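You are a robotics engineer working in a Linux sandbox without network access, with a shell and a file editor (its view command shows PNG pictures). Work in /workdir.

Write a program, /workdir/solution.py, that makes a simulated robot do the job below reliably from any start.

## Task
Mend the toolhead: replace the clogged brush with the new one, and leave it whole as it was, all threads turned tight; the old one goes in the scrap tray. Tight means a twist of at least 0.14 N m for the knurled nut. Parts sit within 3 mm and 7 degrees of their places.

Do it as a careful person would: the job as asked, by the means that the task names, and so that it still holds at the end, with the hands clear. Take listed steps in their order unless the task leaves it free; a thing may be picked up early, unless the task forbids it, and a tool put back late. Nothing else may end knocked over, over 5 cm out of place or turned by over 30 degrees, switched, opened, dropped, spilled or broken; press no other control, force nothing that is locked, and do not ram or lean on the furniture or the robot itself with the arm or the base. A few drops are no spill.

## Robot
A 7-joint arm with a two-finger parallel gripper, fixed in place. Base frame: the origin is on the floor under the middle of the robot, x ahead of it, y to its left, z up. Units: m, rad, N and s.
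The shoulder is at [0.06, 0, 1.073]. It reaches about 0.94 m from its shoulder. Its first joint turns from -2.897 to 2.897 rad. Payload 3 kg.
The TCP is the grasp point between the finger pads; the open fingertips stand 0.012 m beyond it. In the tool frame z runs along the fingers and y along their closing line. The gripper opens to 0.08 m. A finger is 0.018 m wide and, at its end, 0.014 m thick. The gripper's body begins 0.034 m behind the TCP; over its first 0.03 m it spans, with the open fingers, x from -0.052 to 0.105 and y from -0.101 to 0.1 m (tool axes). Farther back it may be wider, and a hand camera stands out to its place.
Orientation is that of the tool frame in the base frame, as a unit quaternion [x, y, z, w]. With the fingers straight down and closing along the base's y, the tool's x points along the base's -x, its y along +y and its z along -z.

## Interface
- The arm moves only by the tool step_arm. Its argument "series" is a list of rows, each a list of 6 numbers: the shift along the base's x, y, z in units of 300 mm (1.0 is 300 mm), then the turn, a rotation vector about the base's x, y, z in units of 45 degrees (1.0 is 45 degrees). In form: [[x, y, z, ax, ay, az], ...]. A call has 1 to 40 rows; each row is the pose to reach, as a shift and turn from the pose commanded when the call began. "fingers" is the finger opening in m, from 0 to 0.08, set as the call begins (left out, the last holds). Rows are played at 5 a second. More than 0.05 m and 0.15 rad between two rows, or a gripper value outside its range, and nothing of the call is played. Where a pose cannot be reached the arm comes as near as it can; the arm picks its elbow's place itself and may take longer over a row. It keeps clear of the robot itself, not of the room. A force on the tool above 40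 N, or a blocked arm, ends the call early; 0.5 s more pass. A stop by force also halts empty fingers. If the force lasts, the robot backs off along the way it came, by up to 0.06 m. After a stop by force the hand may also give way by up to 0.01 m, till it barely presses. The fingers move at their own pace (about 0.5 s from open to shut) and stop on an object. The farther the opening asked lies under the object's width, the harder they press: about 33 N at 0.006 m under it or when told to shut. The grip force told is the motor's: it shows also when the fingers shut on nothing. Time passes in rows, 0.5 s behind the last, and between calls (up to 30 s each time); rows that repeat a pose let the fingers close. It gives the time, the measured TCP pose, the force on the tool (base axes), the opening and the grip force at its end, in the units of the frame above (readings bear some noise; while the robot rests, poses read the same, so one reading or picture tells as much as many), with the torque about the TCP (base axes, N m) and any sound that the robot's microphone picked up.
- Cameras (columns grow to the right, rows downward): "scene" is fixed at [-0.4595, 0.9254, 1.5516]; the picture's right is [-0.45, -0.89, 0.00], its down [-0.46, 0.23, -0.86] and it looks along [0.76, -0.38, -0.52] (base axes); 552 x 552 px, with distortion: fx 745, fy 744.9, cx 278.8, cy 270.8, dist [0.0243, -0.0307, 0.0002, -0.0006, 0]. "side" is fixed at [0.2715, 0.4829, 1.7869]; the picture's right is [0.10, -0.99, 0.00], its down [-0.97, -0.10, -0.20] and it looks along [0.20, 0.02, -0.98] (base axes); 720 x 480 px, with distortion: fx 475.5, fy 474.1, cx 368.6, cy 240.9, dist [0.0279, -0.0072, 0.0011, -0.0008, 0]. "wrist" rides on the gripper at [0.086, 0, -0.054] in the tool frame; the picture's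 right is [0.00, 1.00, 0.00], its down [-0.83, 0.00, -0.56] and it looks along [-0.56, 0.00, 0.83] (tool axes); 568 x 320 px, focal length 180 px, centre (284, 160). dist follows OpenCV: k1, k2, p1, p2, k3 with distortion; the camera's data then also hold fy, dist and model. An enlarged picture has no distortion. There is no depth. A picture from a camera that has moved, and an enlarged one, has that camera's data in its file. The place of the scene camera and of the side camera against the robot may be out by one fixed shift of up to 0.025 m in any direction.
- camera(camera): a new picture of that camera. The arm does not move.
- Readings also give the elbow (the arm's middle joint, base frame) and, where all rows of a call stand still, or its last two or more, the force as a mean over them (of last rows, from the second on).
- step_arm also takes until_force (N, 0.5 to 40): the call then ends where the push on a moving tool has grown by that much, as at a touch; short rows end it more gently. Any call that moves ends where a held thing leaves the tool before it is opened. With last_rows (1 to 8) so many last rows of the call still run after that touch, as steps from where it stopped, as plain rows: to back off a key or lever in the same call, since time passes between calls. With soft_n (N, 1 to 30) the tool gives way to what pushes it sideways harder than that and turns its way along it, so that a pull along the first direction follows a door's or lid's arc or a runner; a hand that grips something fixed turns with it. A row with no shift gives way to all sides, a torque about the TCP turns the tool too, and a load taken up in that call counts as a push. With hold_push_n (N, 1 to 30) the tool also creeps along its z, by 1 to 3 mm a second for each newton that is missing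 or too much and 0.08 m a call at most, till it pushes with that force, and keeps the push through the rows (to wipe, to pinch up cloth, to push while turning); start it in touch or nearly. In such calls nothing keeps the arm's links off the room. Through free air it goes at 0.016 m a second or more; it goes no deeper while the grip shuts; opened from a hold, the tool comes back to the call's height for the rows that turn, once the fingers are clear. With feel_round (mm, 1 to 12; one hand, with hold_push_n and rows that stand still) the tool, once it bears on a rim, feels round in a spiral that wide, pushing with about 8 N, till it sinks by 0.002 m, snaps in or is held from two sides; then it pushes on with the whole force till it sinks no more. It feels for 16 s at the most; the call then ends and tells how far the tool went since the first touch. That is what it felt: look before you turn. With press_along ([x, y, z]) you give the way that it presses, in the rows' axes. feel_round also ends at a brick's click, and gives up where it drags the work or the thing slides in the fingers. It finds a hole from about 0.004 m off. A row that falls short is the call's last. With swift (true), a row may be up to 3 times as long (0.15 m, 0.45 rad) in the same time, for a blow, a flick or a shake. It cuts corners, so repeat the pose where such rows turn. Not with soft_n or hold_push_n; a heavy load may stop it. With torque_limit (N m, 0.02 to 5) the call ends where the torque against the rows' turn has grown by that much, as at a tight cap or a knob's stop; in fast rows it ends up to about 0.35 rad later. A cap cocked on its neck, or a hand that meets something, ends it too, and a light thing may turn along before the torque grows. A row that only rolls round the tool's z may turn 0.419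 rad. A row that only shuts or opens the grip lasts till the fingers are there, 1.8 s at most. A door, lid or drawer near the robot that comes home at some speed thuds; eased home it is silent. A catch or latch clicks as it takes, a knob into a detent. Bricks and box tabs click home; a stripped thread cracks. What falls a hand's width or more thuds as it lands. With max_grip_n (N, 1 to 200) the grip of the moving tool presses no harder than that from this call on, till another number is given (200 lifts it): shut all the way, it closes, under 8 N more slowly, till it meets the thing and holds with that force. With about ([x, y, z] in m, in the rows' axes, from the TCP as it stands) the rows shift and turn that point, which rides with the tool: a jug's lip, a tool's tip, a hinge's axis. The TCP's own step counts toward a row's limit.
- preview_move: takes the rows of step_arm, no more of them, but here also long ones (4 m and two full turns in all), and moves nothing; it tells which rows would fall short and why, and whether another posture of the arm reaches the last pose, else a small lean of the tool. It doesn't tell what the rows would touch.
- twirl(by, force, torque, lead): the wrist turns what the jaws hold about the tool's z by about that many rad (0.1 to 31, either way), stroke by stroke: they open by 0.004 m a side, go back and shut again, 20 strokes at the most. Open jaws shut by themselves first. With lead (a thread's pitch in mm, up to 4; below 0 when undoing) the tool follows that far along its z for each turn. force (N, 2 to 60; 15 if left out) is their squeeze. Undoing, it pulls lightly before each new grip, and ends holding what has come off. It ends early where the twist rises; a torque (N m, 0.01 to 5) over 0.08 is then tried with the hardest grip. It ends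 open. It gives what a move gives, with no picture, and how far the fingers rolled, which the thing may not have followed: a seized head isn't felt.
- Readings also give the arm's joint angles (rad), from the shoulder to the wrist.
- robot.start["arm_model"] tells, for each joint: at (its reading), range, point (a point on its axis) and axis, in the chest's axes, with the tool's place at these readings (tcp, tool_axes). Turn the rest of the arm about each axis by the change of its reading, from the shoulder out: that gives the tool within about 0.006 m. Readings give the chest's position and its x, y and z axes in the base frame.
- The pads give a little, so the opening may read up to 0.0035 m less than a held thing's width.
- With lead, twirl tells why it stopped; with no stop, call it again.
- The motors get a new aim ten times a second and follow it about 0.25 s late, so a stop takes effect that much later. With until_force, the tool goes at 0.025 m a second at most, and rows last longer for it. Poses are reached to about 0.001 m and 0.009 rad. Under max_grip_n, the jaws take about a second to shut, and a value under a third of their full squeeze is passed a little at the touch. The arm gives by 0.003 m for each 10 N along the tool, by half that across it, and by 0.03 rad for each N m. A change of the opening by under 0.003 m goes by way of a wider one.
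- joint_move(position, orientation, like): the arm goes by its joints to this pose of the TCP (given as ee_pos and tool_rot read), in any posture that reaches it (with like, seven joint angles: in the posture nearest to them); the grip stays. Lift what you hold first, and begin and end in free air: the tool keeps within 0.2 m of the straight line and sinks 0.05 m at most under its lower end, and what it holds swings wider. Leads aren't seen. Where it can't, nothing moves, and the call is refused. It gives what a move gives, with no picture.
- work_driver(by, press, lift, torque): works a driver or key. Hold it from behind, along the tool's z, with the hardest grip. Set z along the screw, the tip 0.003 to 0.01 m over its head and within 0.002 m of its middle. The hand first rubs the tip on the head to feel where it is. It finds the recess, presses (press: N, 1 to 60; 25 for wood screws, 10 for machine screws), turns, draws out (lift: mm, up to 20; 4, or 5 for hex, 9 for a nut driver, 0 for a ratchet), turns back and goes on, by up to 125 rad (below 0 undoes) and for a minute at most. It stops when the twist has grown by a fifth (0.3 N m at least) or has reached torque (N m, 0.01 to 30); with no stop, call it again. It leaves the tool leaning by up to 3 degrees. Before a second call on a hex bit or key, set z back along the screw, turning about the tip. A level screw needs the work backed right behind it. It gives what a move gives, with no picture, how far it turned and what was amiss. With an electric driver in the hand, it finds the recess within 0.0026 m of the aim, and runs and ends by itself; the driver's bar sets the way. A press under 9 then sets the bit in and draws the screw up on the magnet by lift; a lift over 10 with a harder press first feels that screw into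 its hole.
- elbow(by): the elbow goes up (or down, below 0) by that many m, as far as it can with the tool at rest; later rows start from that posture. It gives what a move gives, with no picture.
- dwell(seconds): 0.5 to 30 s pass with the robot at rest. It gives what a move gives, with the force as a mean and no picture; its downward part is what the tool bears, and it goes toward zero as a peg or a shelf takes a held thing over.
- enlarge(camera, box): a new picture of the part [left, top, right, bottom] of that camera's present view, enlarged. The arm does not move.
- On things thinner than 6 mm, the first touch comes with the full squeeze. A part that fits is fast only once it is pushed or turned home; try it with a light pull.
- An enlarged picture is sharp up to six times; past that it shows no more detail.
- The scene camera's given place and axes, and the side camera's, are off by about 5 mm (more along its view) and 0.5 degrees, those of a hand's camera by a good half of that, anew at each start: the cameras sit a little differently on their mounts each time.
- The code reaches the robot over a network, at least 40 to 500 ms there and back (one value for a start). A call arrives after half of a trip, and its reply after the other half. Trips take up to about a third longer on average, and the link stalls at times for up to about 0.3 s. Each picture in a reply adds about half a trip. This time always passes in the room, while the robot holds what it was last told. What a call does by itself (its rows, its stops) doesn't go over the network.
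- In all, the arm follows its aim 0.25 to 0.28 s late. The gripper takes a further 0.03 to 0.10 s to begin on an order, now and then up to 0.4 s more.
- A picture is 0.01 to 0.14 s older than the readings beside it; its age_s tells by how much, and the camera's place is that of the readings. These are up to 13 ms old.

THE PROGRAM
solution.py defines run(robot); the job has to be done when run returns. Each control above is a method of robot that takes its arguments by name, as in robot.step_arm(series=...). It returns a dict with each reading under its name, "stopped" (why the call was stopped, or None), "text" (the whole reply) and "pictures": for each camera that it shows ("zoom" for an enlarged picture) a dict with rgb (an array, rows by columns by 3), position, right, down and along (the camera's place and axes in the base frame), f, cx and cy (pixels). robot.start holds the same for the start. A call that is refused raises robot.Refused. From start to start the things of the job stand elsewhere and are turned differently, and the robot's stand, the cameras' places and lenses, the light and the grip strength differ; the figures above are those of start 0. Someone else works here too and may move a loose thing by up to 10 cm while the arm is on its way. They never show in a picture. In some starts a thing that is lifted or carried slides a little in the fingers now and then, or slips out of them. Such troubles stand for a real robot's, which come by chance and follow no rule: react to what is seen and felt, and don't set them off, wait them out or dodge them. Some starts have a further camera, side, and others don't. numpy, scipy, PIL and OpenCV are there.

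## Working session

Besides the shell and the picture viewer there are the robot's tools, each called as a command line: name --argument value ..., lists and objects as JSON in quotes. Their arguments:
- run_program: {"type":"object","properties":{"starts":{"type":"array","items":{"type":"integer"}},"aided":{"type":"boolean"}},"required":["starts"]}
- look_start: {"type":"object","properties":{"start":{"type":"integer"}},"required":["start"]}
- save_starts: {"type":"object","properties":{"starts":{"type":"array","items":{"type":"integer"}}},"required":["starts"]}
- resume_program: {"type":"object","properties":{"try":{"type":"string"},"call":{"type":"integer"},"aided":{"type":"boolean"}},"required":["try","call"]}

Start 0 reads:
t: 0.0
ee_pos: [0.4669, 0.1303, 1.0483]
tool_rot: [0.0, 1.0, 0.0, 0.0]
ft_force: [-0.4, -0.8, 0.4]
wrist_torque: [-0.01, 0.0, 0.02]
grip_width: 0.0799
grip_force: 0.0
joint angles: [0.307, -0.337, 0.002, 2.492, 0.0, 0.986, 0.309]
elbow: [0.0332, -0.0082, 1.4014]
chest position: [0.0001, -0.0, 1.0731]
chest axes: [[1.0, 0.0, 0.0], [0.0, 1.0, 0.0], [0.0, 0.0, 1.0]]
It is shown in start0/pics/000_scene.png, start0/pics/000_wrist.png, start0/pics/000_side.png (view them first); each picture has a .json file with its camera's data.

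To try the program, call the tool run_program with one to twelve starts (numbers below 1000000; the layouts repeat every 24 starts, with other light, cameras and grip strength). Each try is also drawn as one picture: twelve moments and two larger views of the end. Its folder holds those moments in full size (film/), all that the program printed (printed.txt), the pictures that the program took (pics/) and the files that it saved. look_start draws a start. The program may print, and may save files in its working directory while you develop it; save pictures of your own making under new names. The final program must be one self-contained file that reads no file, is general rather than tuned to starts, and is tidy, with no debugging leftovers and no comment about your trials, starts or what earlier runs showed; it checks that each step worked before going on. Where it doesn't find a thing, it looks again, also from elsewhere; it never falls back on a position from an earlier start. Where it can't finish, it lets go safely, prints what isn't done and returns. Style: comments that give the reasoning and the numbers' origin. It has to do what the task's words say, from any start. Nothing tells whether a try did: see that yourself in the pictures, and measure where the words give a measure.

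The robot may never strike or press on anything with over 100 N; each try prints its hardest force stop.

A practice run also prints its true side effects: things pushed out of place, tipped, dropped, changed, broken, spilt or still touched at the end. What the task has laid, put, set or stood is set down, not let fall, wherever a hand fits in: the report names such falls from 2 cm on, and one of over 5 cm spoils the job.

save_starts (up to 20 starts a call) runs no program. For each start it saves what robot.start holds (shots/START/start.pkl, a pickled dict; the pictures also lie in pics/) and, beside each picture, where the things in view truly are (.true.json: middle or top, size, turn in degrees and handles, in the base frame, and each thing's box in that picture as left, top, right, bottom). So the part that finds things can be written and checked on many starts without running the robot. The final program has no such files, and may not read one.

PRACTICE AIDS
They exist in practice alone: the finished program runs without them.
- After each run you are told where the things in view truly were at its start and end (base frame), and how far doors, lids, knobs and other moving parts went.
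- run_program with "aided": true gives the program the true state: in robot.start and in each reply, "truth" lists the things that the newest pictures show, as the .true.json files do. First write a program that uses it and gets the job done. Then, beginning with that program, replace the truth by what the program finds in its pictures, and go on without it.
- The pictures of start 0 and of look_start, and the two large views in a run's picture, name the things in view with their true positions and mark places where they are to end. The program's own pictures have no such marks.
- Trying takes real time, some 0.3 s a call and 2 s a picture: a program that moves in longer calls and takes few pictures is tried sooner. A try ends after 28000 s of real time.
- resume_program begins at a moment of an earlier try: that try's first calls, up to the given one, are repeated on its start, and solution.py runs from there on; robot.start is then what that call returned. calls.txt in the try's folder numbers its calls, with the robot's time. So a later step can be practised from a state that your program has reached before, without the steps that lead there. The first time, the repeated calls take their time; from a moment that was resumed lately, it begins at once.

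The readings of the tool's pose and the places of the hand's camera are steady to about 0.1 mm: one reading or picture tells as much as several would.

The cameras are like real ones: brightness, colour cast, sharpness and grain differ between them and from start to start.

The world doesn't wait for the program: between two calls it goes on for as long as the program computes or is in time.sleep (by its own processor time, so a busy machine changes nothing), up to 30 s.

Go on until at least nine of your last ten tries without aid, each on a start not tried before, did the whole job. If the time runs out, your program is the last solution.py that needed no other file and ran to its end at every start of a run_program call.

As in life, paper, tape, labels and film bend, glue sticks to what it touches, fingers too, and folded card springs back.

```bash
cd /workdir; ls -laR . | head -50; for f in start0/pics/*.json; do echo $f; cat $f; echo; done; nproc; python3 -c "import cv2, scipy, numpy; print(cv2.__version__, scipy.__version__, numpy.__version__)"
```

```text
.:
total 16
drwxr-xr-x  4 agent agent 4096 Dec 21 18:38 .
drwxr-xr-x 22 root  root  4096 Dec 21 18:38 ..
drwxr-xr-x  2 agent agent 4096 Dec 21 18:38 pics
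drwxr-xr-x  3 agent agent 4096 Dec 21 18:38 start0

./pics:
total 8
drwxr-xr-x 2 agent agent 4096 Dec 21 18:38 .
drwxr-xr-x 4 agent agent 4096 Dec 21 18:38 ..

./start0:
total 12
drwxr-xr-x 3 agent agent 4096 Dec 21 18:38 .
drwxr-xr-x 4 agent agent 4096 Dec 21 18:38 ..
drwxr-xr-x 2 agent agent 4096 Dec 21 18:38 pics

./start0/pics:
total 1116
drwxr-xr-x 2 agent agent   4096 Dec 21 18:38 .
drwxr-xr-x 3 agent agent   4096 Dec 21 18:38 ..
-rw-r--r-- 1 agent agent    279 Jan  1  1970 000_scene.json
-rw-r--r-- 1 agent agent 411207 Jan  1  1970 000_scene.png
-rw-r--r-- 1 agent agent    277 Jan  1  1970 000_side.json
-rw-r--r-- 1 agent agent 435358 Jan  1  1970 000_side.png
-rw-r--r-- 1 agent agent    196 Jan  1  1970 000_wrist.json
-rw-r--r-- 1 agent agent 267160 Jan  1  1970 000_wrist.png
start0/pics/000_scene.json
{"position": [-0.4595, 0.9254, 1.5516], "right": [-0.4497, -0.8932, 0.0], "down": [-0.4625, 0.2329, -0.8555], "along": [0.7641, -0.3847, -0.5178], "f": 745.0, "cx": 278.8, "cy": 270.8, "fy": 744.9, "dist": [0.0243, -0.0307, 0.0002, -0.0006, 0], "model": "radial", "age_s": 0.042}
start0/pics/000_side.json
{"position": [0.2715, 0.4829, 1.7869], "right": [0.1048, -0.9945, 0.0], "down": [-0.9742, -0.1027, -0.2008], "along": [0.1997, 0.0211, -0.9796], "f": 475.5, "cx": 368.6, "cy": 240.9, "fy": 474.1, "dist": [0.0279, -0.0072, 0.0011, -0.0008, 0], "model": "radial", "age_s": 0.027}
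start0/pics/000_wrist.json
{"position": [0.3806, 0.1311, 1.1018], "right": [0.0001, 1.0, -0.0004], "down": [0.8269, 0.0001, 0.5623], "along": [0.5623, -0.0004, -0.8269], "f": 179.9, "cx": 284.0, "cy": 160.0, "age_s": 0.045}
2
4.12.0 1.16.1 2.3.5
```

View /workdir/start0/pics/000_scene.png

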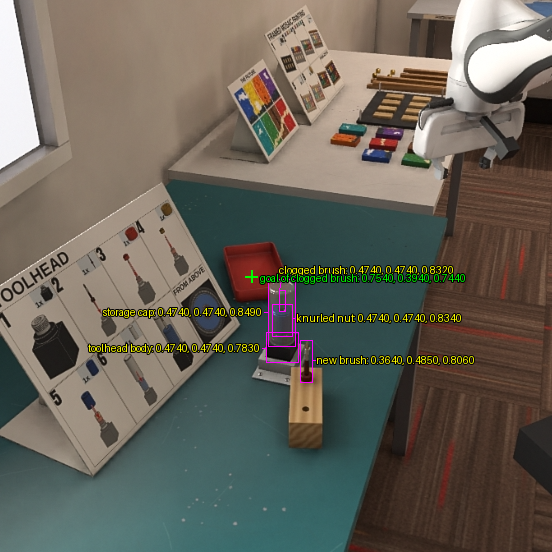

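View /workdir/start0/pics/000_wrist.png

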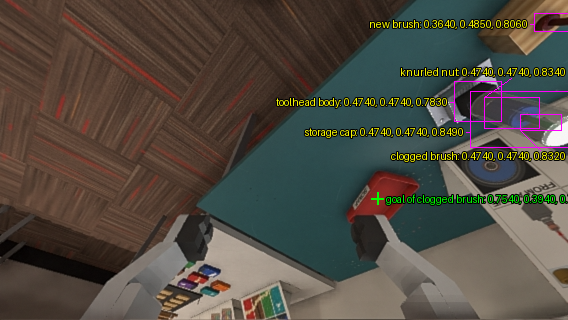

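View /workdir/start0/pics/000_side.png

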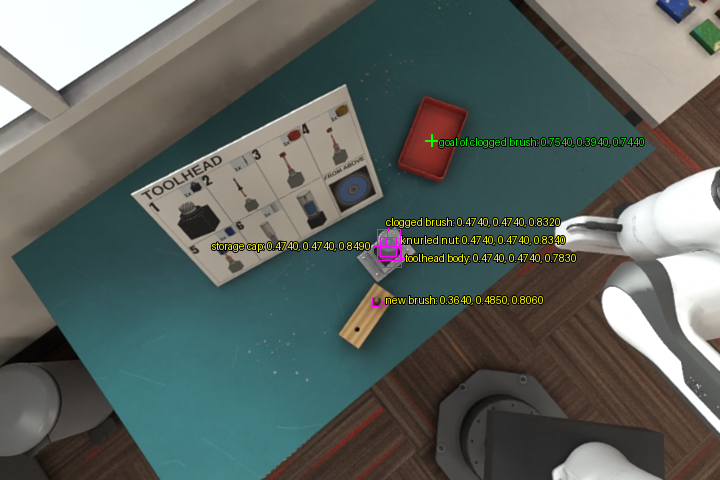

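save_starts --starts '[0,1,2,3,4,5,6,7,8,9,10,11]'

```text
shots/0: start.pkl, pics/000_scene.true.json, pics/000_wrist.true.json, pics/000_side.true.json
shots/1: start.pkl, pics/000_scene.true.json, pics/000_wrist.true.json, pics/000_side.true.json
shots/2: start.pkl, pics/000_scene.true.json, pics/000_wrist.true.json, pics/000_side.true.json
shots/3: start.pkl, pics/000_scene.true.json, pics/000_wrist.true.json, pics/000_side.true.json
shots/4: start.pkl, pics/000_scene.true.json, pics/000_wrist.true.json, pics/000_side.true.json
shots/5: start.pkl, pics/000_scene.true.json, pics/000_wrist.true.json, pics/000_side.true.json
shots/6: start.pkl, pics/000_scene.true.json, pics/000_wrist.true.json, pics/000_side.true.json
shots/7: start.pkl, pics/000_scene.true.json, pics/000_wrist.true.json, pics/000_side.true.json
shots/8: start.pkl, pics/000_scene.true.json, pics/000_wrist.true.json, pics/000_side.true.json
shots/9: start.pkl, pics/000_scene.true.json, pics/000_wrist.true.json, pics/000_side.true.json
shots/10: start.pkl, pics/000_scene.true.json, pics/000_wrist.true.json, pics/000_side.true.json
shots/11: start.pkl, pics/000_scene.true.json, pics/000_wrist.true.json, pics/000_side.true.json
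```

```bash
cd /workdir; cat > solution.py <<'EOF'
import numpy as np
from PIL import Image
def run(robot):
    print({k:(v if k!='pictures' else list(v)) for k,v in robot.start.items()})
    print([m for m in dir(robot) if not m.startswith('_')])
    for cam,box in [('scene',[0,180,250,480]),('scene',[0,280,110,390]),('scene',[60,220,170,330]),('scene',[130,190,240,300]),('scene',[40,370,150,480]),('scene',[110,310,220,420]),('scene',[150,260,260,370]),('scene',[235,275,345,395]),('side',[130,80,390,290]),('side',[330,210,450,350])]:
        r=robot.enlarge(camera=cam,box=box)
        print(r['text'])
        print({k:(v if k!='rgb' else v.shape) for k,v in r['pictures']['zoom'].items()})
EOF
```

```text
(no output)
```

run_program --starts '[0]' --aided true

```text
start 0: the program ran to its end; ended at 1 s after 10 calls; force stops 0; side effects: none; picture: runs/002_start0/film.png
truly, at the start (base frame, m): new brush middle [0.364, 0.485, 0.806], turned -29.0 degrees; knurled nut middle [0.474, 0.474, 0.834], turned -45.0 degrees; storage cap middle [0.474, 0.474, 0.849], turned -45.0 degrees; clogged brush middle [0.474, 0.474, 0.832], turned -45.0 degrees; scrap tray top [0.754, 0.394, 0.744], turned -15.0 degrees; toolhead body middle [0.474, 0.474, 0.783], turned -45.0 degrees
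truly, at the end (base frame, m): new brush middle [0.364, 0.485, 0.806], turned -29.0 degrees; brass sleeve middle [0.474, 0.474, 0.846], turned -45.0 degrees; knurled nut middle [0.474, 0.474, 0.834], turned -45.0 degrees; storage cap middle [0.474, 0.474, 0.849], turned -45.0 degrees; clogged brush middle [0.474, 0.474, 0.832], turned -45.0 degrees; scrap tray top [0.754, 0.394, 0.744], turned -15.0 degrees; toolhead body middle [0.474, 0.474, 0.783], turned -45.0 degrees
98.0, 'cy': -46.2, 'age_s': 0.032, 'rgb': (552, 552, 3)}
5.02 times; it has an f, cx and cy of its own
{'position': array([-0.4595,  0.9254,  1.5516]), 'right': array([-0.4497, -0.8932,  0.    ]), 'down': array([-0.4625,  0.2329, -0.8555]), 'along': array([ 0.7641, -0.3847, -0.5178]), 'f': 3740.8, 'cx': 1096.9, 'cy': 254.7, 'age_s': 0.042, 'rgb': (552, 552, 3)}
5.02 times; it has an f, cx and cy of its own
{'position': array([-0.4595,  0.9254,  1.5516]), 'right': array([-0.4497, -0.8932,  0.    ]), 'down': array([-0.4625,  0.2329, -0.8555]), 'along': array([ 0.7641, -0.3847, -0.5178]), 'f': 3740.8, 'cx': 746.4, 'cy': 405.4, 'age_s': 0.029, 'rgb': (552, 552, 3)}
5.03 times; it has an f, cx and cy of its own
{'position': array([-0.4595,  0.9254,  1.5516]), 'right': array([-0.4497, -0.8932,  0.    ]), 'down': array([-0.4625,  0.2329, -0.8555]), 'along': array([ 0.7641, -0.3847, -0.5178]), 'f': 3746.5, 'cx': 1197.5, 'cy': -497.7, 'age_s': 0.029, 'rgb': (552, 552, 3)}
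5.02 times; it has an f, cx and cy of its own
{'position': array([-0.4595,  0.9254,  1.5516]), 'right': array([-0.4497, -0.8932,  0.    ]), 'down': array([-0.4625,  0.2329, -0.8555]), 'along': array([ 0.7641, -0.3847, -0.5178]), 'f': 3740.8, 'cx': 846.4, 'cy': -196.4, 'age_s': 0.039, 'rgb': (552, 552, 3)}
5.02 times; it has an f, cx and cy of its own
{'position': array([-0.4595,  0.9254,  1.5516]), 'right': array([-0.4497, -0.8932,  0.    ]), 'down': array([-0.4625,  0.2329, -0.8555]), 'along': array([ 0.7641, -0.3847, -0.5178]), 'f': 3738.0, 'cx': 645.9, 'cy': 54.2, 'age_s': 0.049, 'rgb': (552, 552, 3)}
4.60 times; it has an f, cx and cy of its own
{'position': array([-0.4595,  0.9254,  1.5516]), 'right': array([-0.4497, -0.8932,  0.    ]), 'down': array([-0.4625,  0.2329, -0.8555]), 'along': array([ 0.7641, -0.3847, -0.5178]), 'f': 3428.9, 'cx': 224.2, 'cy': -19.4, 'age_s': 0.026, 'rgb': (552, 552, 3)}
2.29 times; it has an f, cx and cy of its own
{'position': array([0.2715, 0.4829, 1.7869]), 'right': array([ 0.1048, -0.9945,  0.    ]), 'down': array([-0.9742, -0.1027, -0.2008]), 'along': array([ 0.1997,  0.0211, -0.9796]), 'f': 1090.7, 'cx': 606.9, 'cy': 369.2, 'age_s': 0.03, 'rgb': (482, 720, 3)}
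3.44 times; it has an f, cx and cy of its own
{'position': array([0.2715, 0.4829, 1.7869]), 'right': array([ 0.1048, -0.9945,  0.    ]), 'down': array([-0.9742, -0.1027, -0.2008]), 'along': array([ 0.1997,  0.0211, -0.9796]), 'f': 1636.0, 'cx': 286.4, 'cy': 106.5, 'age_s': 0.04, 'rgb': (482, 720, 3)}
```

```bash
cd /workdir; ls -R runs | head -60; head -c 9000 runs/002_start0/printed.txt; cat shots/0/pics/000_scene.true.json
```

```text
runs:
002_start0

runs/002_start0:
calls.txt
film
film.png
pics
printed.txt
solution.py

runs/002_start0/film:
00_0s.png
01_0s.png
02_0s.png
03_0s.png
04_0s.png
05_0s.png
06_1s.png
07_1s.png
08_1s.png
09_1s.png
10_1s.png
11_1s.png

runs/002_start0/pics:
000_scene.json
000_scene.png
000_side.json
000_side.png
000_wrist.json
000_wrist.png
001_zoom.json
001_zoom.png
002_zoom.json
002_zoom.png
003_zoom.json
003_zoom.png
004_zoom.json
004_zoom.png
005_zoom.json
005_zoom.png
006_zoom.json
006_zoom.png
007_zoom.json
007_zoom.png
008_zoom.json
008_zoom.png
009_zoom.json
009_zoom.png
010_zoom.json
010_zoom.png
{'stopped': None, 'text': 't: 0.0\nee_pos: [0.4669, 0.1303, 1.0483]\ntool_rot: [0.0, 1.0, 0.0, 0.0]\nft_force: [-0.4, -0.8, 0.4]\nwrist_torque: [-0.01, 0.0, 0.02]\ngrip_width: 0.0799\ngrip_force: 0.0\njoint angles: [0.307, -0.337, 0.002, 2.492, 0.0, 0.986, 0.309]\nelbow: [0.0332, -0.0082, 1.4014]\nchest position: [0.0001, -0.0, 1.0731]\nchest axes: [[1.0, 0.0, 0.0], [0.0, 1.0, 0.0], [0.0, 0.0, 1.0]]', 't': 0.0, 'ee_pos': [0.4669, 0.1303, 1.0483], 'tool_rot': [0.0, 1.0, 0.0, 0.0], 'ft_force': [-0.4, -0.8, 0.4], 'wrist_torque': [-0.01, 0.0, 0.02], 'grip_width': 0.0799, 'grip_force': 0.0, 'joint angles': [0.307, -0.337, 0.002, 2.492, 0.0, 0.986, 0.309], 'elbow': [0.0332, -0.0082, 1.4014], 'chest position': [0.0001, -0.0, 1.0731], 'chest axes':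 [[1.0, 0.0, 0.0], [0.0, 1.0, 0.0], [0.0, 0.0, 1.0]], 'truth': [{'name': 'new brush', 'centre': [0.364, 0.485, 0.806], 'size': [0.019, 0.019, 0.124], 'yaw': -29.0, 'tilt': 0, 'foot_top_z': [0.744, 0.868]}, {'name': 'knurled nut', 'centre': [0.474, 0.474, 0.834], 'size': [0.032, 0.032, 0.044], 'yaw': -45.0, 'tilt': 0, 'foot_top_z': [0.812, 0.856]}, {'name': 'storage cap', 'centre': [0.474, 0.474, 0.849], 'size': [0.044, 0.044, 0.109], 'yaw': -45.0, 'tilt': 0, 'foot_top_z': [0.794, 0.903]}, {'name': 'clogged brush', 'centre': [0.474, 0.474, 0.832], 'size': [0.019, 0.019, 0.124], 'yaw': -45.0, 'tilt': 0, 'foot_top_z': [0.77, 0.894]}, {'name': 'scrap tray', 'top': [0.754, 0.394, 0.744], 'size': [0.17, 0.1], 'yaw': -15.0}, {'name': 'toolhead body', 'centre': [0.474, 0.474, 0.783], 'size': [0.044, 0.044, 0.07], 'yaw': -45.0, 'tilt': 0, 'foot_top_z': [0.748, 0.818]}], 'pictures': ['scene', 'wrist', 'side'], 'arm_model': {'at': [0.30683, -0.33615, 0.00262, 2.49146, 0.00052, 0.98681, 0.30962], 'range': [[-2.86234, 2.86234], [-1.72788, 1.72788], [-2.86234, 2.86234], [0.10472, 3.03687], [-2.86234, 2.86234], [-0.57596, 3.12414], [-3.64774, 2.07694]], 'point': [[0.06, 0.0, 0.0], [0.06, 0.0, 0.0], [-0.0394, -0.0315, 0.2983], [0.0348, -0.0078, 0.3255], [0.3833, 0.1035, 0.1824], [0.3833, 0.1035, 0.1824], [0.467, 0.1302, 0.0753]], 'axis': [[0.0, 0.0, 1.0], [-0.302, 0.9533, 0.0], [-0.3144, -0.0996, 0.944], [-0.3044, 0.9526, -0.0009], [0.7945, 0.2534, -0.5519], [-0.3041, 0.9526, -0.0004], [-0.0005, -0.0006, -1.0]], 'slides': [False, False, False, False, False, False, False], 'tcp': [0.467, 0.1301, -0.0247], 'tool_axes': [[-1.0, 0.0005, 0.0005], [0.0005, 1.0, -0.0006], [-0.0005, -0.0006, -1.0]]}}
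['Refused', 'start']
1.84 times; it has an f, cx and cy of its own
{'position': array([-0.4595,  0.9254,  1.5516]), 'right': array([-0.4497, -0.8932,  0.    ]), 'down': array([-0.4625,  0.2329, -0.8555]), 'along': array([ 0.7641, -0.3847, -0.5178]), 'f': 1372.9, 'cx': 519.6, 'cy': 167.1, 'age_s': 0.045, 'rgb': (552, 552, 3)}
5.03 times; it has an f, cx and cy of its own
{'position': array([-0.4595,  0.9254,  1.5516]), 'right': array([-0.4497, -0.8932,  0.    ]), 'down': array([-0.4625,  0.2329, -0.8555]), 'along': array([ 0.7641, -0.3847, -0.5178]), 'f': 3746.5, 'cx': 1398.0, 'cy': -46.2, 'age_s': 0.032, 'rgb': (552, 552, 3)}
5.02 times; it has an f, cx and cy of its own
{'position': array([-0.4595,  0.9254,  1.5516]), 'right': array([-0.4497, -0.8932,  0.    ]), 'down': array([-0.4625,  0.2329, -0.8555]), 'along': array([ 0.7641, -0.3847, -0.5178]), 'f': 3740.8, 'cx': 1096.9, 'cy': 254.7, 'age_s': 0.042, 'rgb': (552, 552, 3)}
5.02 times; it has an f, cx and cy of its own
{'position': array([-0.4595,  0.9254,  1.5516]), 'right': array([-0.4497, -0.8932,  0.    ]), 'down': array([-0.4625,  0.2329, -0.8555]), 'along': array([ 0.7641, -0.3847, -0.5178]), 'f': 3740.8, 'cx': 746.4, 'cy': 405.4, 'age_s': 0.029, 'rgb': (552, 552, 3)}
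5.03 times; it has an f, cx and cy of its own
{'position': array([-0.4595,  0.9254,  1.5516]), 'right': array([-0.4497, -0.8932,  0.    ]), 'down': array([-0.4625,  0.2329, -0.8555]), 'along': array([ 0.7641, -0.3847, -0.5178]), 'f': 3746.5, 'cx': 1197.5, 'cy': -497.7, 'age_s': 0.029, 'rgb': (552, 552, 3)}
5.02 times; it has an f, cx and cy of its own
{'position': array([-0.4595,  0.9254,  1.5516]), 'right': array([-0.4497, -0.8932,  0.    ]), 'down': array([-0.4625,  0.2329, -0.8555]), 'along': array([ 0.7641, -0.3847, -0.5178]), 'f': 3740.8, 'cx': 846.4, 'cy': -196.4, 'age_s': 0.039, 'rgb': (552, 552, 3)}
5.02 times; it has an f, cx and cy of its own
{'position': array([-0.4595,  0.9254,  1.5516]), 'right': array([-0.4497, -0.8932,  0.    ]), 'down': array([-0.4625,  0.2329, -0.8555]), 'along': array([ 0.7641, -0.3847, -0.5178]), 'f': 3738.0, 'cx': 645.9, 'cy': 54.2, 'age_s': 0.049, 'rgb': (552, 552, 3)}
4.60 times; it has an f, cx and cy of its own
{'position': array([-0.4595,  0.9254,  1.5516]), 'right': array([-0.4497, -0.8932,  0.    ]), 'down': array([-0.4625,  0.2329, -0.8555]), 'along': array([ 0.7641, -0.3847, -0.5178]), 'f': 3428.9, 'cx': 224.2, 'cy': -19.4, 'age_s': 0.026, 'rgb': (552, 552, 3)}
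2.29 times; it has an f, cx and cy of its own
{'position': array([0.2715, 0.4829, 1.7869]), 'right': array([ 0.1048, -0.9945,  0.    ]), 'down': array([-0.9742, -0.1027, -0.2008]), 'along': array([ 0.1997,  0.0211, -0.9796]), 'f': 1090.7, 'cx': 606.9, 'cy': 369.2, 'age_s': 0.03, 'rgb': (482, 720, 3)}
3.44 times; it has an f, cx and cy of its own
{'position': array([0.2715, 0.4829, 1.7869]), 'right': array([ 0.1048, -0.9945,  0.    ]), 'down': array([-0.9742, -0.1027, -0.2008]), 'along': array([ 0.1997,  0.0211, -0.9796]), 'f': 1636.0, 'cx': 286.4, 'cy': 106.5, 'age_s': 0.04, 'rgb': (482, 720, 3)}
{"time_s": 0.0, "things": [{"name": "new brush", "centre": [0.364, 0.485, 0.806], "size": [0.019, 0.019, 0.124], "yaw": -29.0, "tilt": 0, "foot_top_z": [0.744, 0.868], "box": [300, 340, 312, 382]}, {"name": "knurled nut", "centre": [0.474, 0.474, 0.834], "size": [0.032, 0.032, 0.044], "yaw": -45.0, "tilt": 0, "foot_top_z": [0.812, 0.856], "box": [272, 304, 292, 336]}, {"name": "storage cap", "centre": [0.474, 0.474, 0.849], "size": [0.044, 0.044, 0.109], "yaw": -45.0, "tilt": 0, "foot_top_z": [0.794, 0.903], "box": [268, 279, 295, 346]}, {"name": "clogged brush", "centre": [0.474, 0.474, 0.832], "size": [0.019, 0.019, 0.124], "yaw": -45.0, "tilt": 0, "foot_top_z": [0.77, 0.894], "box": [279, 290, 285, 311]}, {"name": "scrap tray", "top": [0.754, 0.394, 0.744], "size": [0.17, 0.1], "yaw": -15.0}, {"name": "toolhead body", "centre": [0.474, 0.474, 0.783], "size": [0.044, 0.044, 0.07], "yaw": -45.0, "tilt": 0, "foot_top_z": [0.748, 0.818], "box": [266, 332, 298, 362]}]}
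```

```bash
cd /workdir; cat > montage.py <<'EOF'
import sys
from PIL import Image
out=sys.argv[1]; cols=int(sys.argv[2]); fs=sys.argv[3:]
ims=[Image.open(f).convert('RGB') for f in fs]
w=max(i.width for i in ims); h=max(i.height for i in ims)
rows=(len(ims)+cols-1)//cols
M=Image.new('RGB',(w*cols,h*rows))
for k,i in enumerate(ims): M.paste(i,((k%cols)*w,(k//cols)*h))
M.save(out)
EOF
mkdir -p /tmp/v; python3 montage.py /tmp/v/a.png 3 runs/002_start0/pics/00[2-7]_zoom.png;  python3 montage.py /tmp/v/b.png 2 runs/002_start0/pics/001_zoom.png runs/002_start0/pics/00[89]_zoom.png runs/002_start0/pics/010_zoom.png
```

```text
(no output)
```

View /tmp/v/a.png

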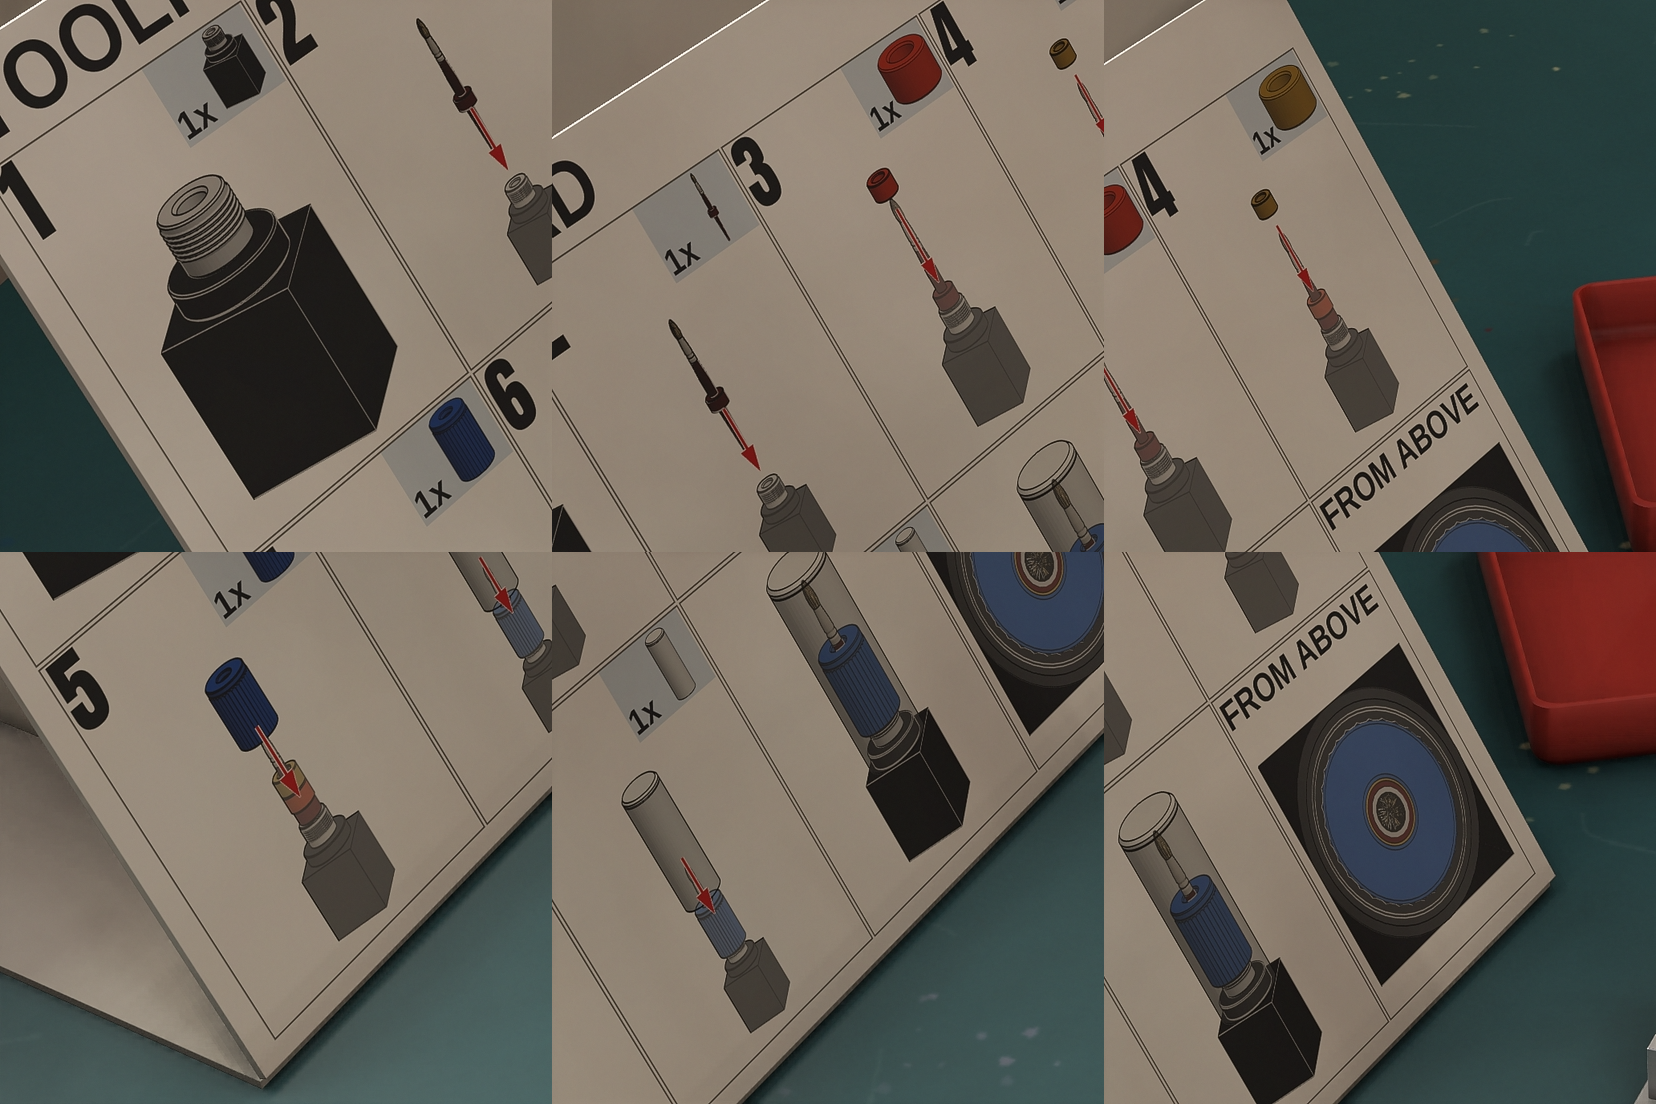

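View /tmp/v/b.png

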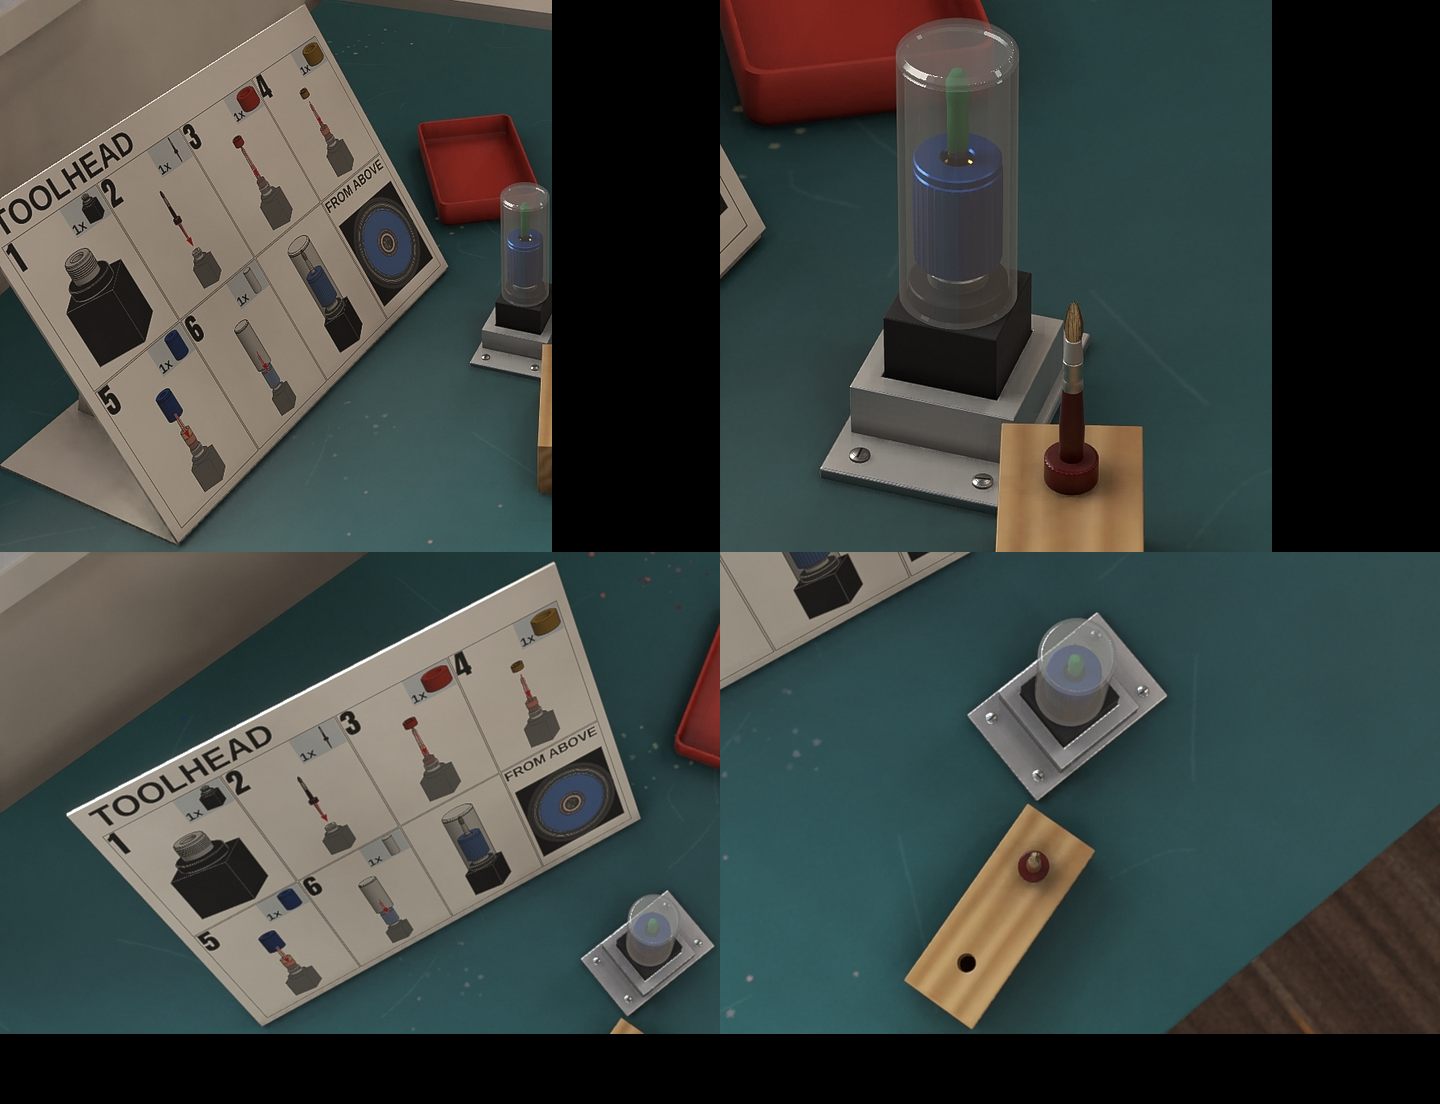

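```bash
cd /workdir; python3 montage.py /tmp/v/a.png 4 $(for i in 0 1 2 3 4 5 6 7 8 9 10 11; do echo shots/$i/pics/000_scene.png; done); python3 montage.py /tmp/v/b.png 3 $(for i in 0 1 2 3 4 5 6 7 8 9 10 11; do echo shots/$i/pics/000_side.png; done); python3 montage.py /tmp/v/c.png 3 $(for i in 0 1 2 3 4 5 6 7 8 9 10 11; do echo shots/$i/pics/000_wrist.png; done)
cat > tr.py <<'EOF'
import json,glob,pickle,sys
for s in sys.argv[1:]:
    d=pickle.load(open(f'shots/{s}/start.pkl','rb'))
    print('---',s,d['ee_pos'],d['tool_rot'],d['chest position'],list(d['pictures']))
    seen={}
    for f in glob.glob(f'shots/{s}/pics/*.true.json'):
        for t in json.load(open(f))['things']: seen[t['name']]=t
    for n,t in sorted(seen.items()): print('  ',n,t.get('centre',t.get('top')),t['size'],t['yaw'],t.get('foot_top_z'))
EOF
python3 tr.py 0 1 2 3 4 5 6 7 8 9 10 11
```

```text
--- 0 [0.4669, 0.1303, 1.0483] [0.0, 1.0, 0.0, 0.0] [0.0001, -0.0, 1.0731] ['scene', 'wrist', 'side']
   clogged brush [0.474, 0.474, 0.832] [0.019, 0.019, 0.124] -45.0 [0.77, 0.894]
   knurled nut [0.474, 0.474, 0.834] [0.032, 0.032, 0.044] -45.0 [0.812, 0.856]
   new brush [0.364, 0.485, 0.806] [0.019, 0.019, 0.124] -29.0 [0.744, 0.868]
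   scrap tray [0.754, 0.394, 0.744] [0.17, 0.1] -15.0 None
   storage cap [0.474, 0.474, 0.849] [0.044, 0.044, 0.109] -45.0 [0.794, 0.903]
   toolhead body [0.474, 0.474, 0.783] [0.044, 0.044, 0.07] -45.0 [0.748, 0.818]
--- 1 [0.4777, 0.0848, 1.0809] [0.0, 1.0, 0.0, 0.0] [0.0, -0.0, 1.0729] ['scene', 'wrist', 'side']
   clogged brush [0.474, 0.615, 0.832] [0.019, 0.019, 0.124] -45.0 [0.77, 0.894]
   knurled nut [0.474, 0.615, 0.834] [0.032, 0.032, 0.044] -45.0 [0.812, 0.856]
   new brush [0.297, 0.768, 0.806] [0.019, 0.019, 0.124] -56.0 [0.744, 0.868]
   scrap tray [0.695, 0.425, 0.744] [0.17, 0.1] -37.0 None
   storage cap [0.474, 0.615, 0.849] [0.044, 0.044, 0.109] -45.0 [0.794, 0.903]
--- 2 [0.3973, 0.103, 1.0847] [0.0, 1.0, 0.0, 0.0] [0.0, -0.0001, 1.0729] ['scene', 'wrist', 'side']
   clogged brush [0.438, 0.509, 0.832] [0.019, 0.019, 0.124] -45.0 [0.77, 0.894]
   knurled nut [0.438, 0.509, 0.834] [0.032, 0.032, 0.044] -45.0 [0.812, 0.856]
   new brush [0.406, 0.696, 0.806] [0.019, 0.019, 0.124] -13.0 [0.744, 0.868]
   scrap tray [0.559, 0.382, 0.744] [0.17, 0.1] -18.0 None
   storage cap [0.438, 0.509, 0.849] [0.044, 0.044, 0.109] -45.0 [0.794, 0.903]
--- 3 [0.3334, 0.4495, 1.0914] [0.0, 1.0, 0.0, 0.0] [0.0001, -0.0001, 1.0728] ['scene', 'wrist', 'side']
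   brush block [0.451, 0.62, 0.766] [0.13, 0.05, 0.052] -57.0 [0.74, 0.792]
   clogged brush [0.474, 0.474, 0.832] [0.019, 0.019, 0.124] -45.0 [0.77, 0.894]
   knurled nut [0.474, 0.474, 0.834] [0.032, 0.032, 0.044] -45.0 [0.812, 0.856]
   new brush [0.47, 0.591, 0.806] [0.019, 0.019, 0.124] -57.0 [0.744, 0.868]
   scrap tray [0.544, 0.29, 0.755] [0.18, 0.11, 0.03] -23.0 [0.74, 0.77]
   storage cap [0.474, 0.474, 0.849] [0.044, 0.044, 0.109] -45.0 [0.794, 0.903]
   toolhead body [0.474, 0.474, 0.783] [0.044, 0.044, 0.07] -45.0 [0.748, 0.818]
--- 4 [0.0375, 0.522, 1.0981] [0.0, 1.0, 0.0, 0.0] [-0.0, -0.0, 1.073] ['scene', 'wrist', 'side']
   clogged brush [0.58, 0.58, 0.832] [0.019, 0.019, 0.124] -45.0 [0.77, 0.894]
   knurled nut [0.58, 0.58, 0.834] [0.032, 0.032, 0.044] -45.0 [0.812, 0.856]
   new brush [0.453, 0.61, 0.806] [0.019, 0.019, 0.124] -50.0 [0.744, 0.868]
   scrap tray [0.776, 0.434, 0.744] [0.17, 0.1] -17.0 None
   storage cap [0.58, 0.58, 0.849] [0.044, 0.044, 0.109] -45.0 [0.794, 0.903]
--- 5 [0.2881, 0.4774, 1.0249] [0.0, 1.0, 0.0, 0.0] [0.0, -0.0001, 1.0729] ['scene', 'wrist', 'side']
   brush block [0.408, 0.807, 0.766] [0.13, 0.05, 0.052] -40.0 [0.74, 0.792]
   clogged brush [0.509, 0.58, 0.832] [0.019, 0.019, 0.124] -45.0 [0.77, 0.894]
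   knurled nut [0.509, 0.58, 0.834] [0.032, 0.032, 0.044] -45.0 [0.812, 0.856]
   new brush [0.434, 0.784, 0.806] [0.019, 0.019, 0.124] -40.0 [0.744, 0.868]
   scrap tray [0.703, 0.353, 0.744] [0.17, 0.1] -22.0 None
   storage cap [0.509, 0.58, 0.849] [0.044, 0.044, 0.109] -45.0 [0.794, 0.903]
   toolhead body [0.509, 0.58, 0.783] [0.044, 0.044, 0.07] -45.0 [0.748, 0.818]
--- 6 [0.1484, 0.4763, 1.0745] [0.0, 1.0, 0.0, 0.0] [0.0, 0.0001, 1.073] ['scene', 'wrist', 'side']
   brush block [0.366, 0.691, 0.766] [0.13, 0.05, 0.052] -34.0 [0.74, 0.792]
   clogged brush [0.544, 0.615, 0.832] [0.019, 0.019, 0.124] -45.0 [0.77, 0.894]
   knurled nut [0.544, 0.615, 0.834] [0.032, 0.032, 0.044] -45.0 [0.812, 0.856]
   new brush [0.396, 0.672, 0.806] [0.019, 0.019, 0.124] -34.0 [0.744, 0.868]
   scrap tray [0.62, 0.39, 0.744] [0.17, 0.1] -57.0 None
   storage cap [0.544, 0.615, 0.849] [0.044, 0.044, 0.109] -45.0 [0.794, 0.903]
--- 7 [0.3776, 0.3046, 1.0459] [0.0, 1.0, 0.0, 0.0] [0.0001, -0.0002, 1.073] ['scene', 'wrist', 'side']
   clogged brush [0.58, 0.509, 0.832] [0.019, 0.019, 0.124] -45.0 [0.77, 0.894]
   knurled nut [0.58, 0.509, 0.834] [0.032, 0.032, 0.044] -45.0 [0.812, 0.856]
   new brush [0.579, 0.628, 0.806] [0.019, 0.019, 0.124] -23.0 [0.744, 0.868]
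   scrap tray [0.743, 0.33, 0.744] [0.17, 0.1] -34.0 None
   storage cap [0.58, 0.509, 0.849] [0.044, 0.044, 0.109] -45.0 [0.794, 0.903]
   toolhead body [0.58, 0.509, 0.783] [0.044, 0.044, 0.07] -45.0 [0.748, 0.818]
--- 8 [0.4788, 0.0783, 1.1226] [0.0, 1.0, 0.0, 0.0] [-0.0001, -0.0001, 1.0732] ['scene', 'wrist', 'side']
   clogged brush [0.474, 0.474, 0.832] [0.019, 0.019, 0.124] -45.0 [0.77, 0.894]
   knurled nut [0.474, 0.474, 0.834] [0.032, 0.032, 0.044] -45.0 [0.812, 0.856]
   new brush [0.447, 0.751, 0.806] [0.019, 0.019, 0.124] -40.0 [0.744, 0.868]
   scrap tray [0.634, 0.337, 0.744] [0.17, 0.1] -64.0 None
   storage cap [0.474, 0.474, 0.849] [0.044, 0.044, 0.109] -45.0 [0.794, 0.903]
--- 9 [0.4121, 0.3507, 1.0629] [0.0, 1.0, 0.0, 0.0] [-0.0001, -0.0001, 1.0731] ['scene', 'wrist', 'side']
   brush block [0.342, 0.609, 0.766] [0.13, 0.05, 0.052] -49.0 [0.74, 0.792]
   clogged brush [0.509, 0.438, 0.832] [0.019, 0.019, 0.124] -45.0 [0.77, 0.894]
   knurled nut [0.509, 0.438, 0.834] [0.032, 0.032, 0.044] -45.0 [0.812, 0.856]
   new brush [0.365, 0.582, 0.806] [0.019, 0.019, 0.124] -49.0 [0.744, 0.868]
   scrap tray [0.738, 0.173, 0.744] [0.17, 0.1] -10.0 None
   storage cap [0.509, 0.438, 0.849] [0.044, 0.044, 0.109] -45.0 [0.794, 0.903]
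   toolhead body [0.509, 0.438, 0.783] [0.044, 0.044, 0.07] -45.0 [0.748, 0.818]
--- 10 [0.4022, 0.0813, 1.0617] [0.0, 1.0, 0.0, 0.0] [0.0001, -0.0001, 1.0729] ['scene', 'wrist', 'side']
   clogged brush [0.438, 0.438, 0.832] [0.019, 0.019, 0.124] -45.0 [0.77, 0.894]
   knurled nut [0.438, 0.438, 0.834] [0.032, 0.032, 0.044] -45.0 [0.812, 0.856]
   new brush [0.326, 0.521, 0.806] [0.019, 0.019, 0.124] -84.0 [0.744, 0.868]
   scrap tray [0.672, 0.322, 0.744] [0.17, 0.1] -70.0 None
   storage cap [0.438, 0.438, 0.849] [0.044, 0.044, 0.109] -45.0 [0.794, 0.903]
--- 11 [0.3833, 0.2987, 1.0916] [0.0, 1.0, 0.0, 0.0] [0.0001, -0.0, 1.0728] ['scene', 'wrist', 'side']
   clogged brush [0.544, 0.544, 0.832] [0.019, 0.019, 0.124] -45.0 [0.77, 0.894]
   knurled nut [0.544, 0.544, 0.834] [0.032, 0.032, 0.044] -45.0 [0.812, 0.856]
   new brush [0.449, 0.602, 0.806] [0.019, 0.019, 0.124] -64.0 [0.744, 0.868]
   scrap tray [0.793, 0.338, 0.744] [0.17, 0.1] -32.0 None
   storage cap [0.544, 0.544, 0.849] [0.044, 0.044, 0.109] -45.0 [0.794, 0.903]
   toolhead body [0.544, 0.544, 0.783] [0.044, 0.044, 0.07] -45.0 [0.748, 0.818]
```

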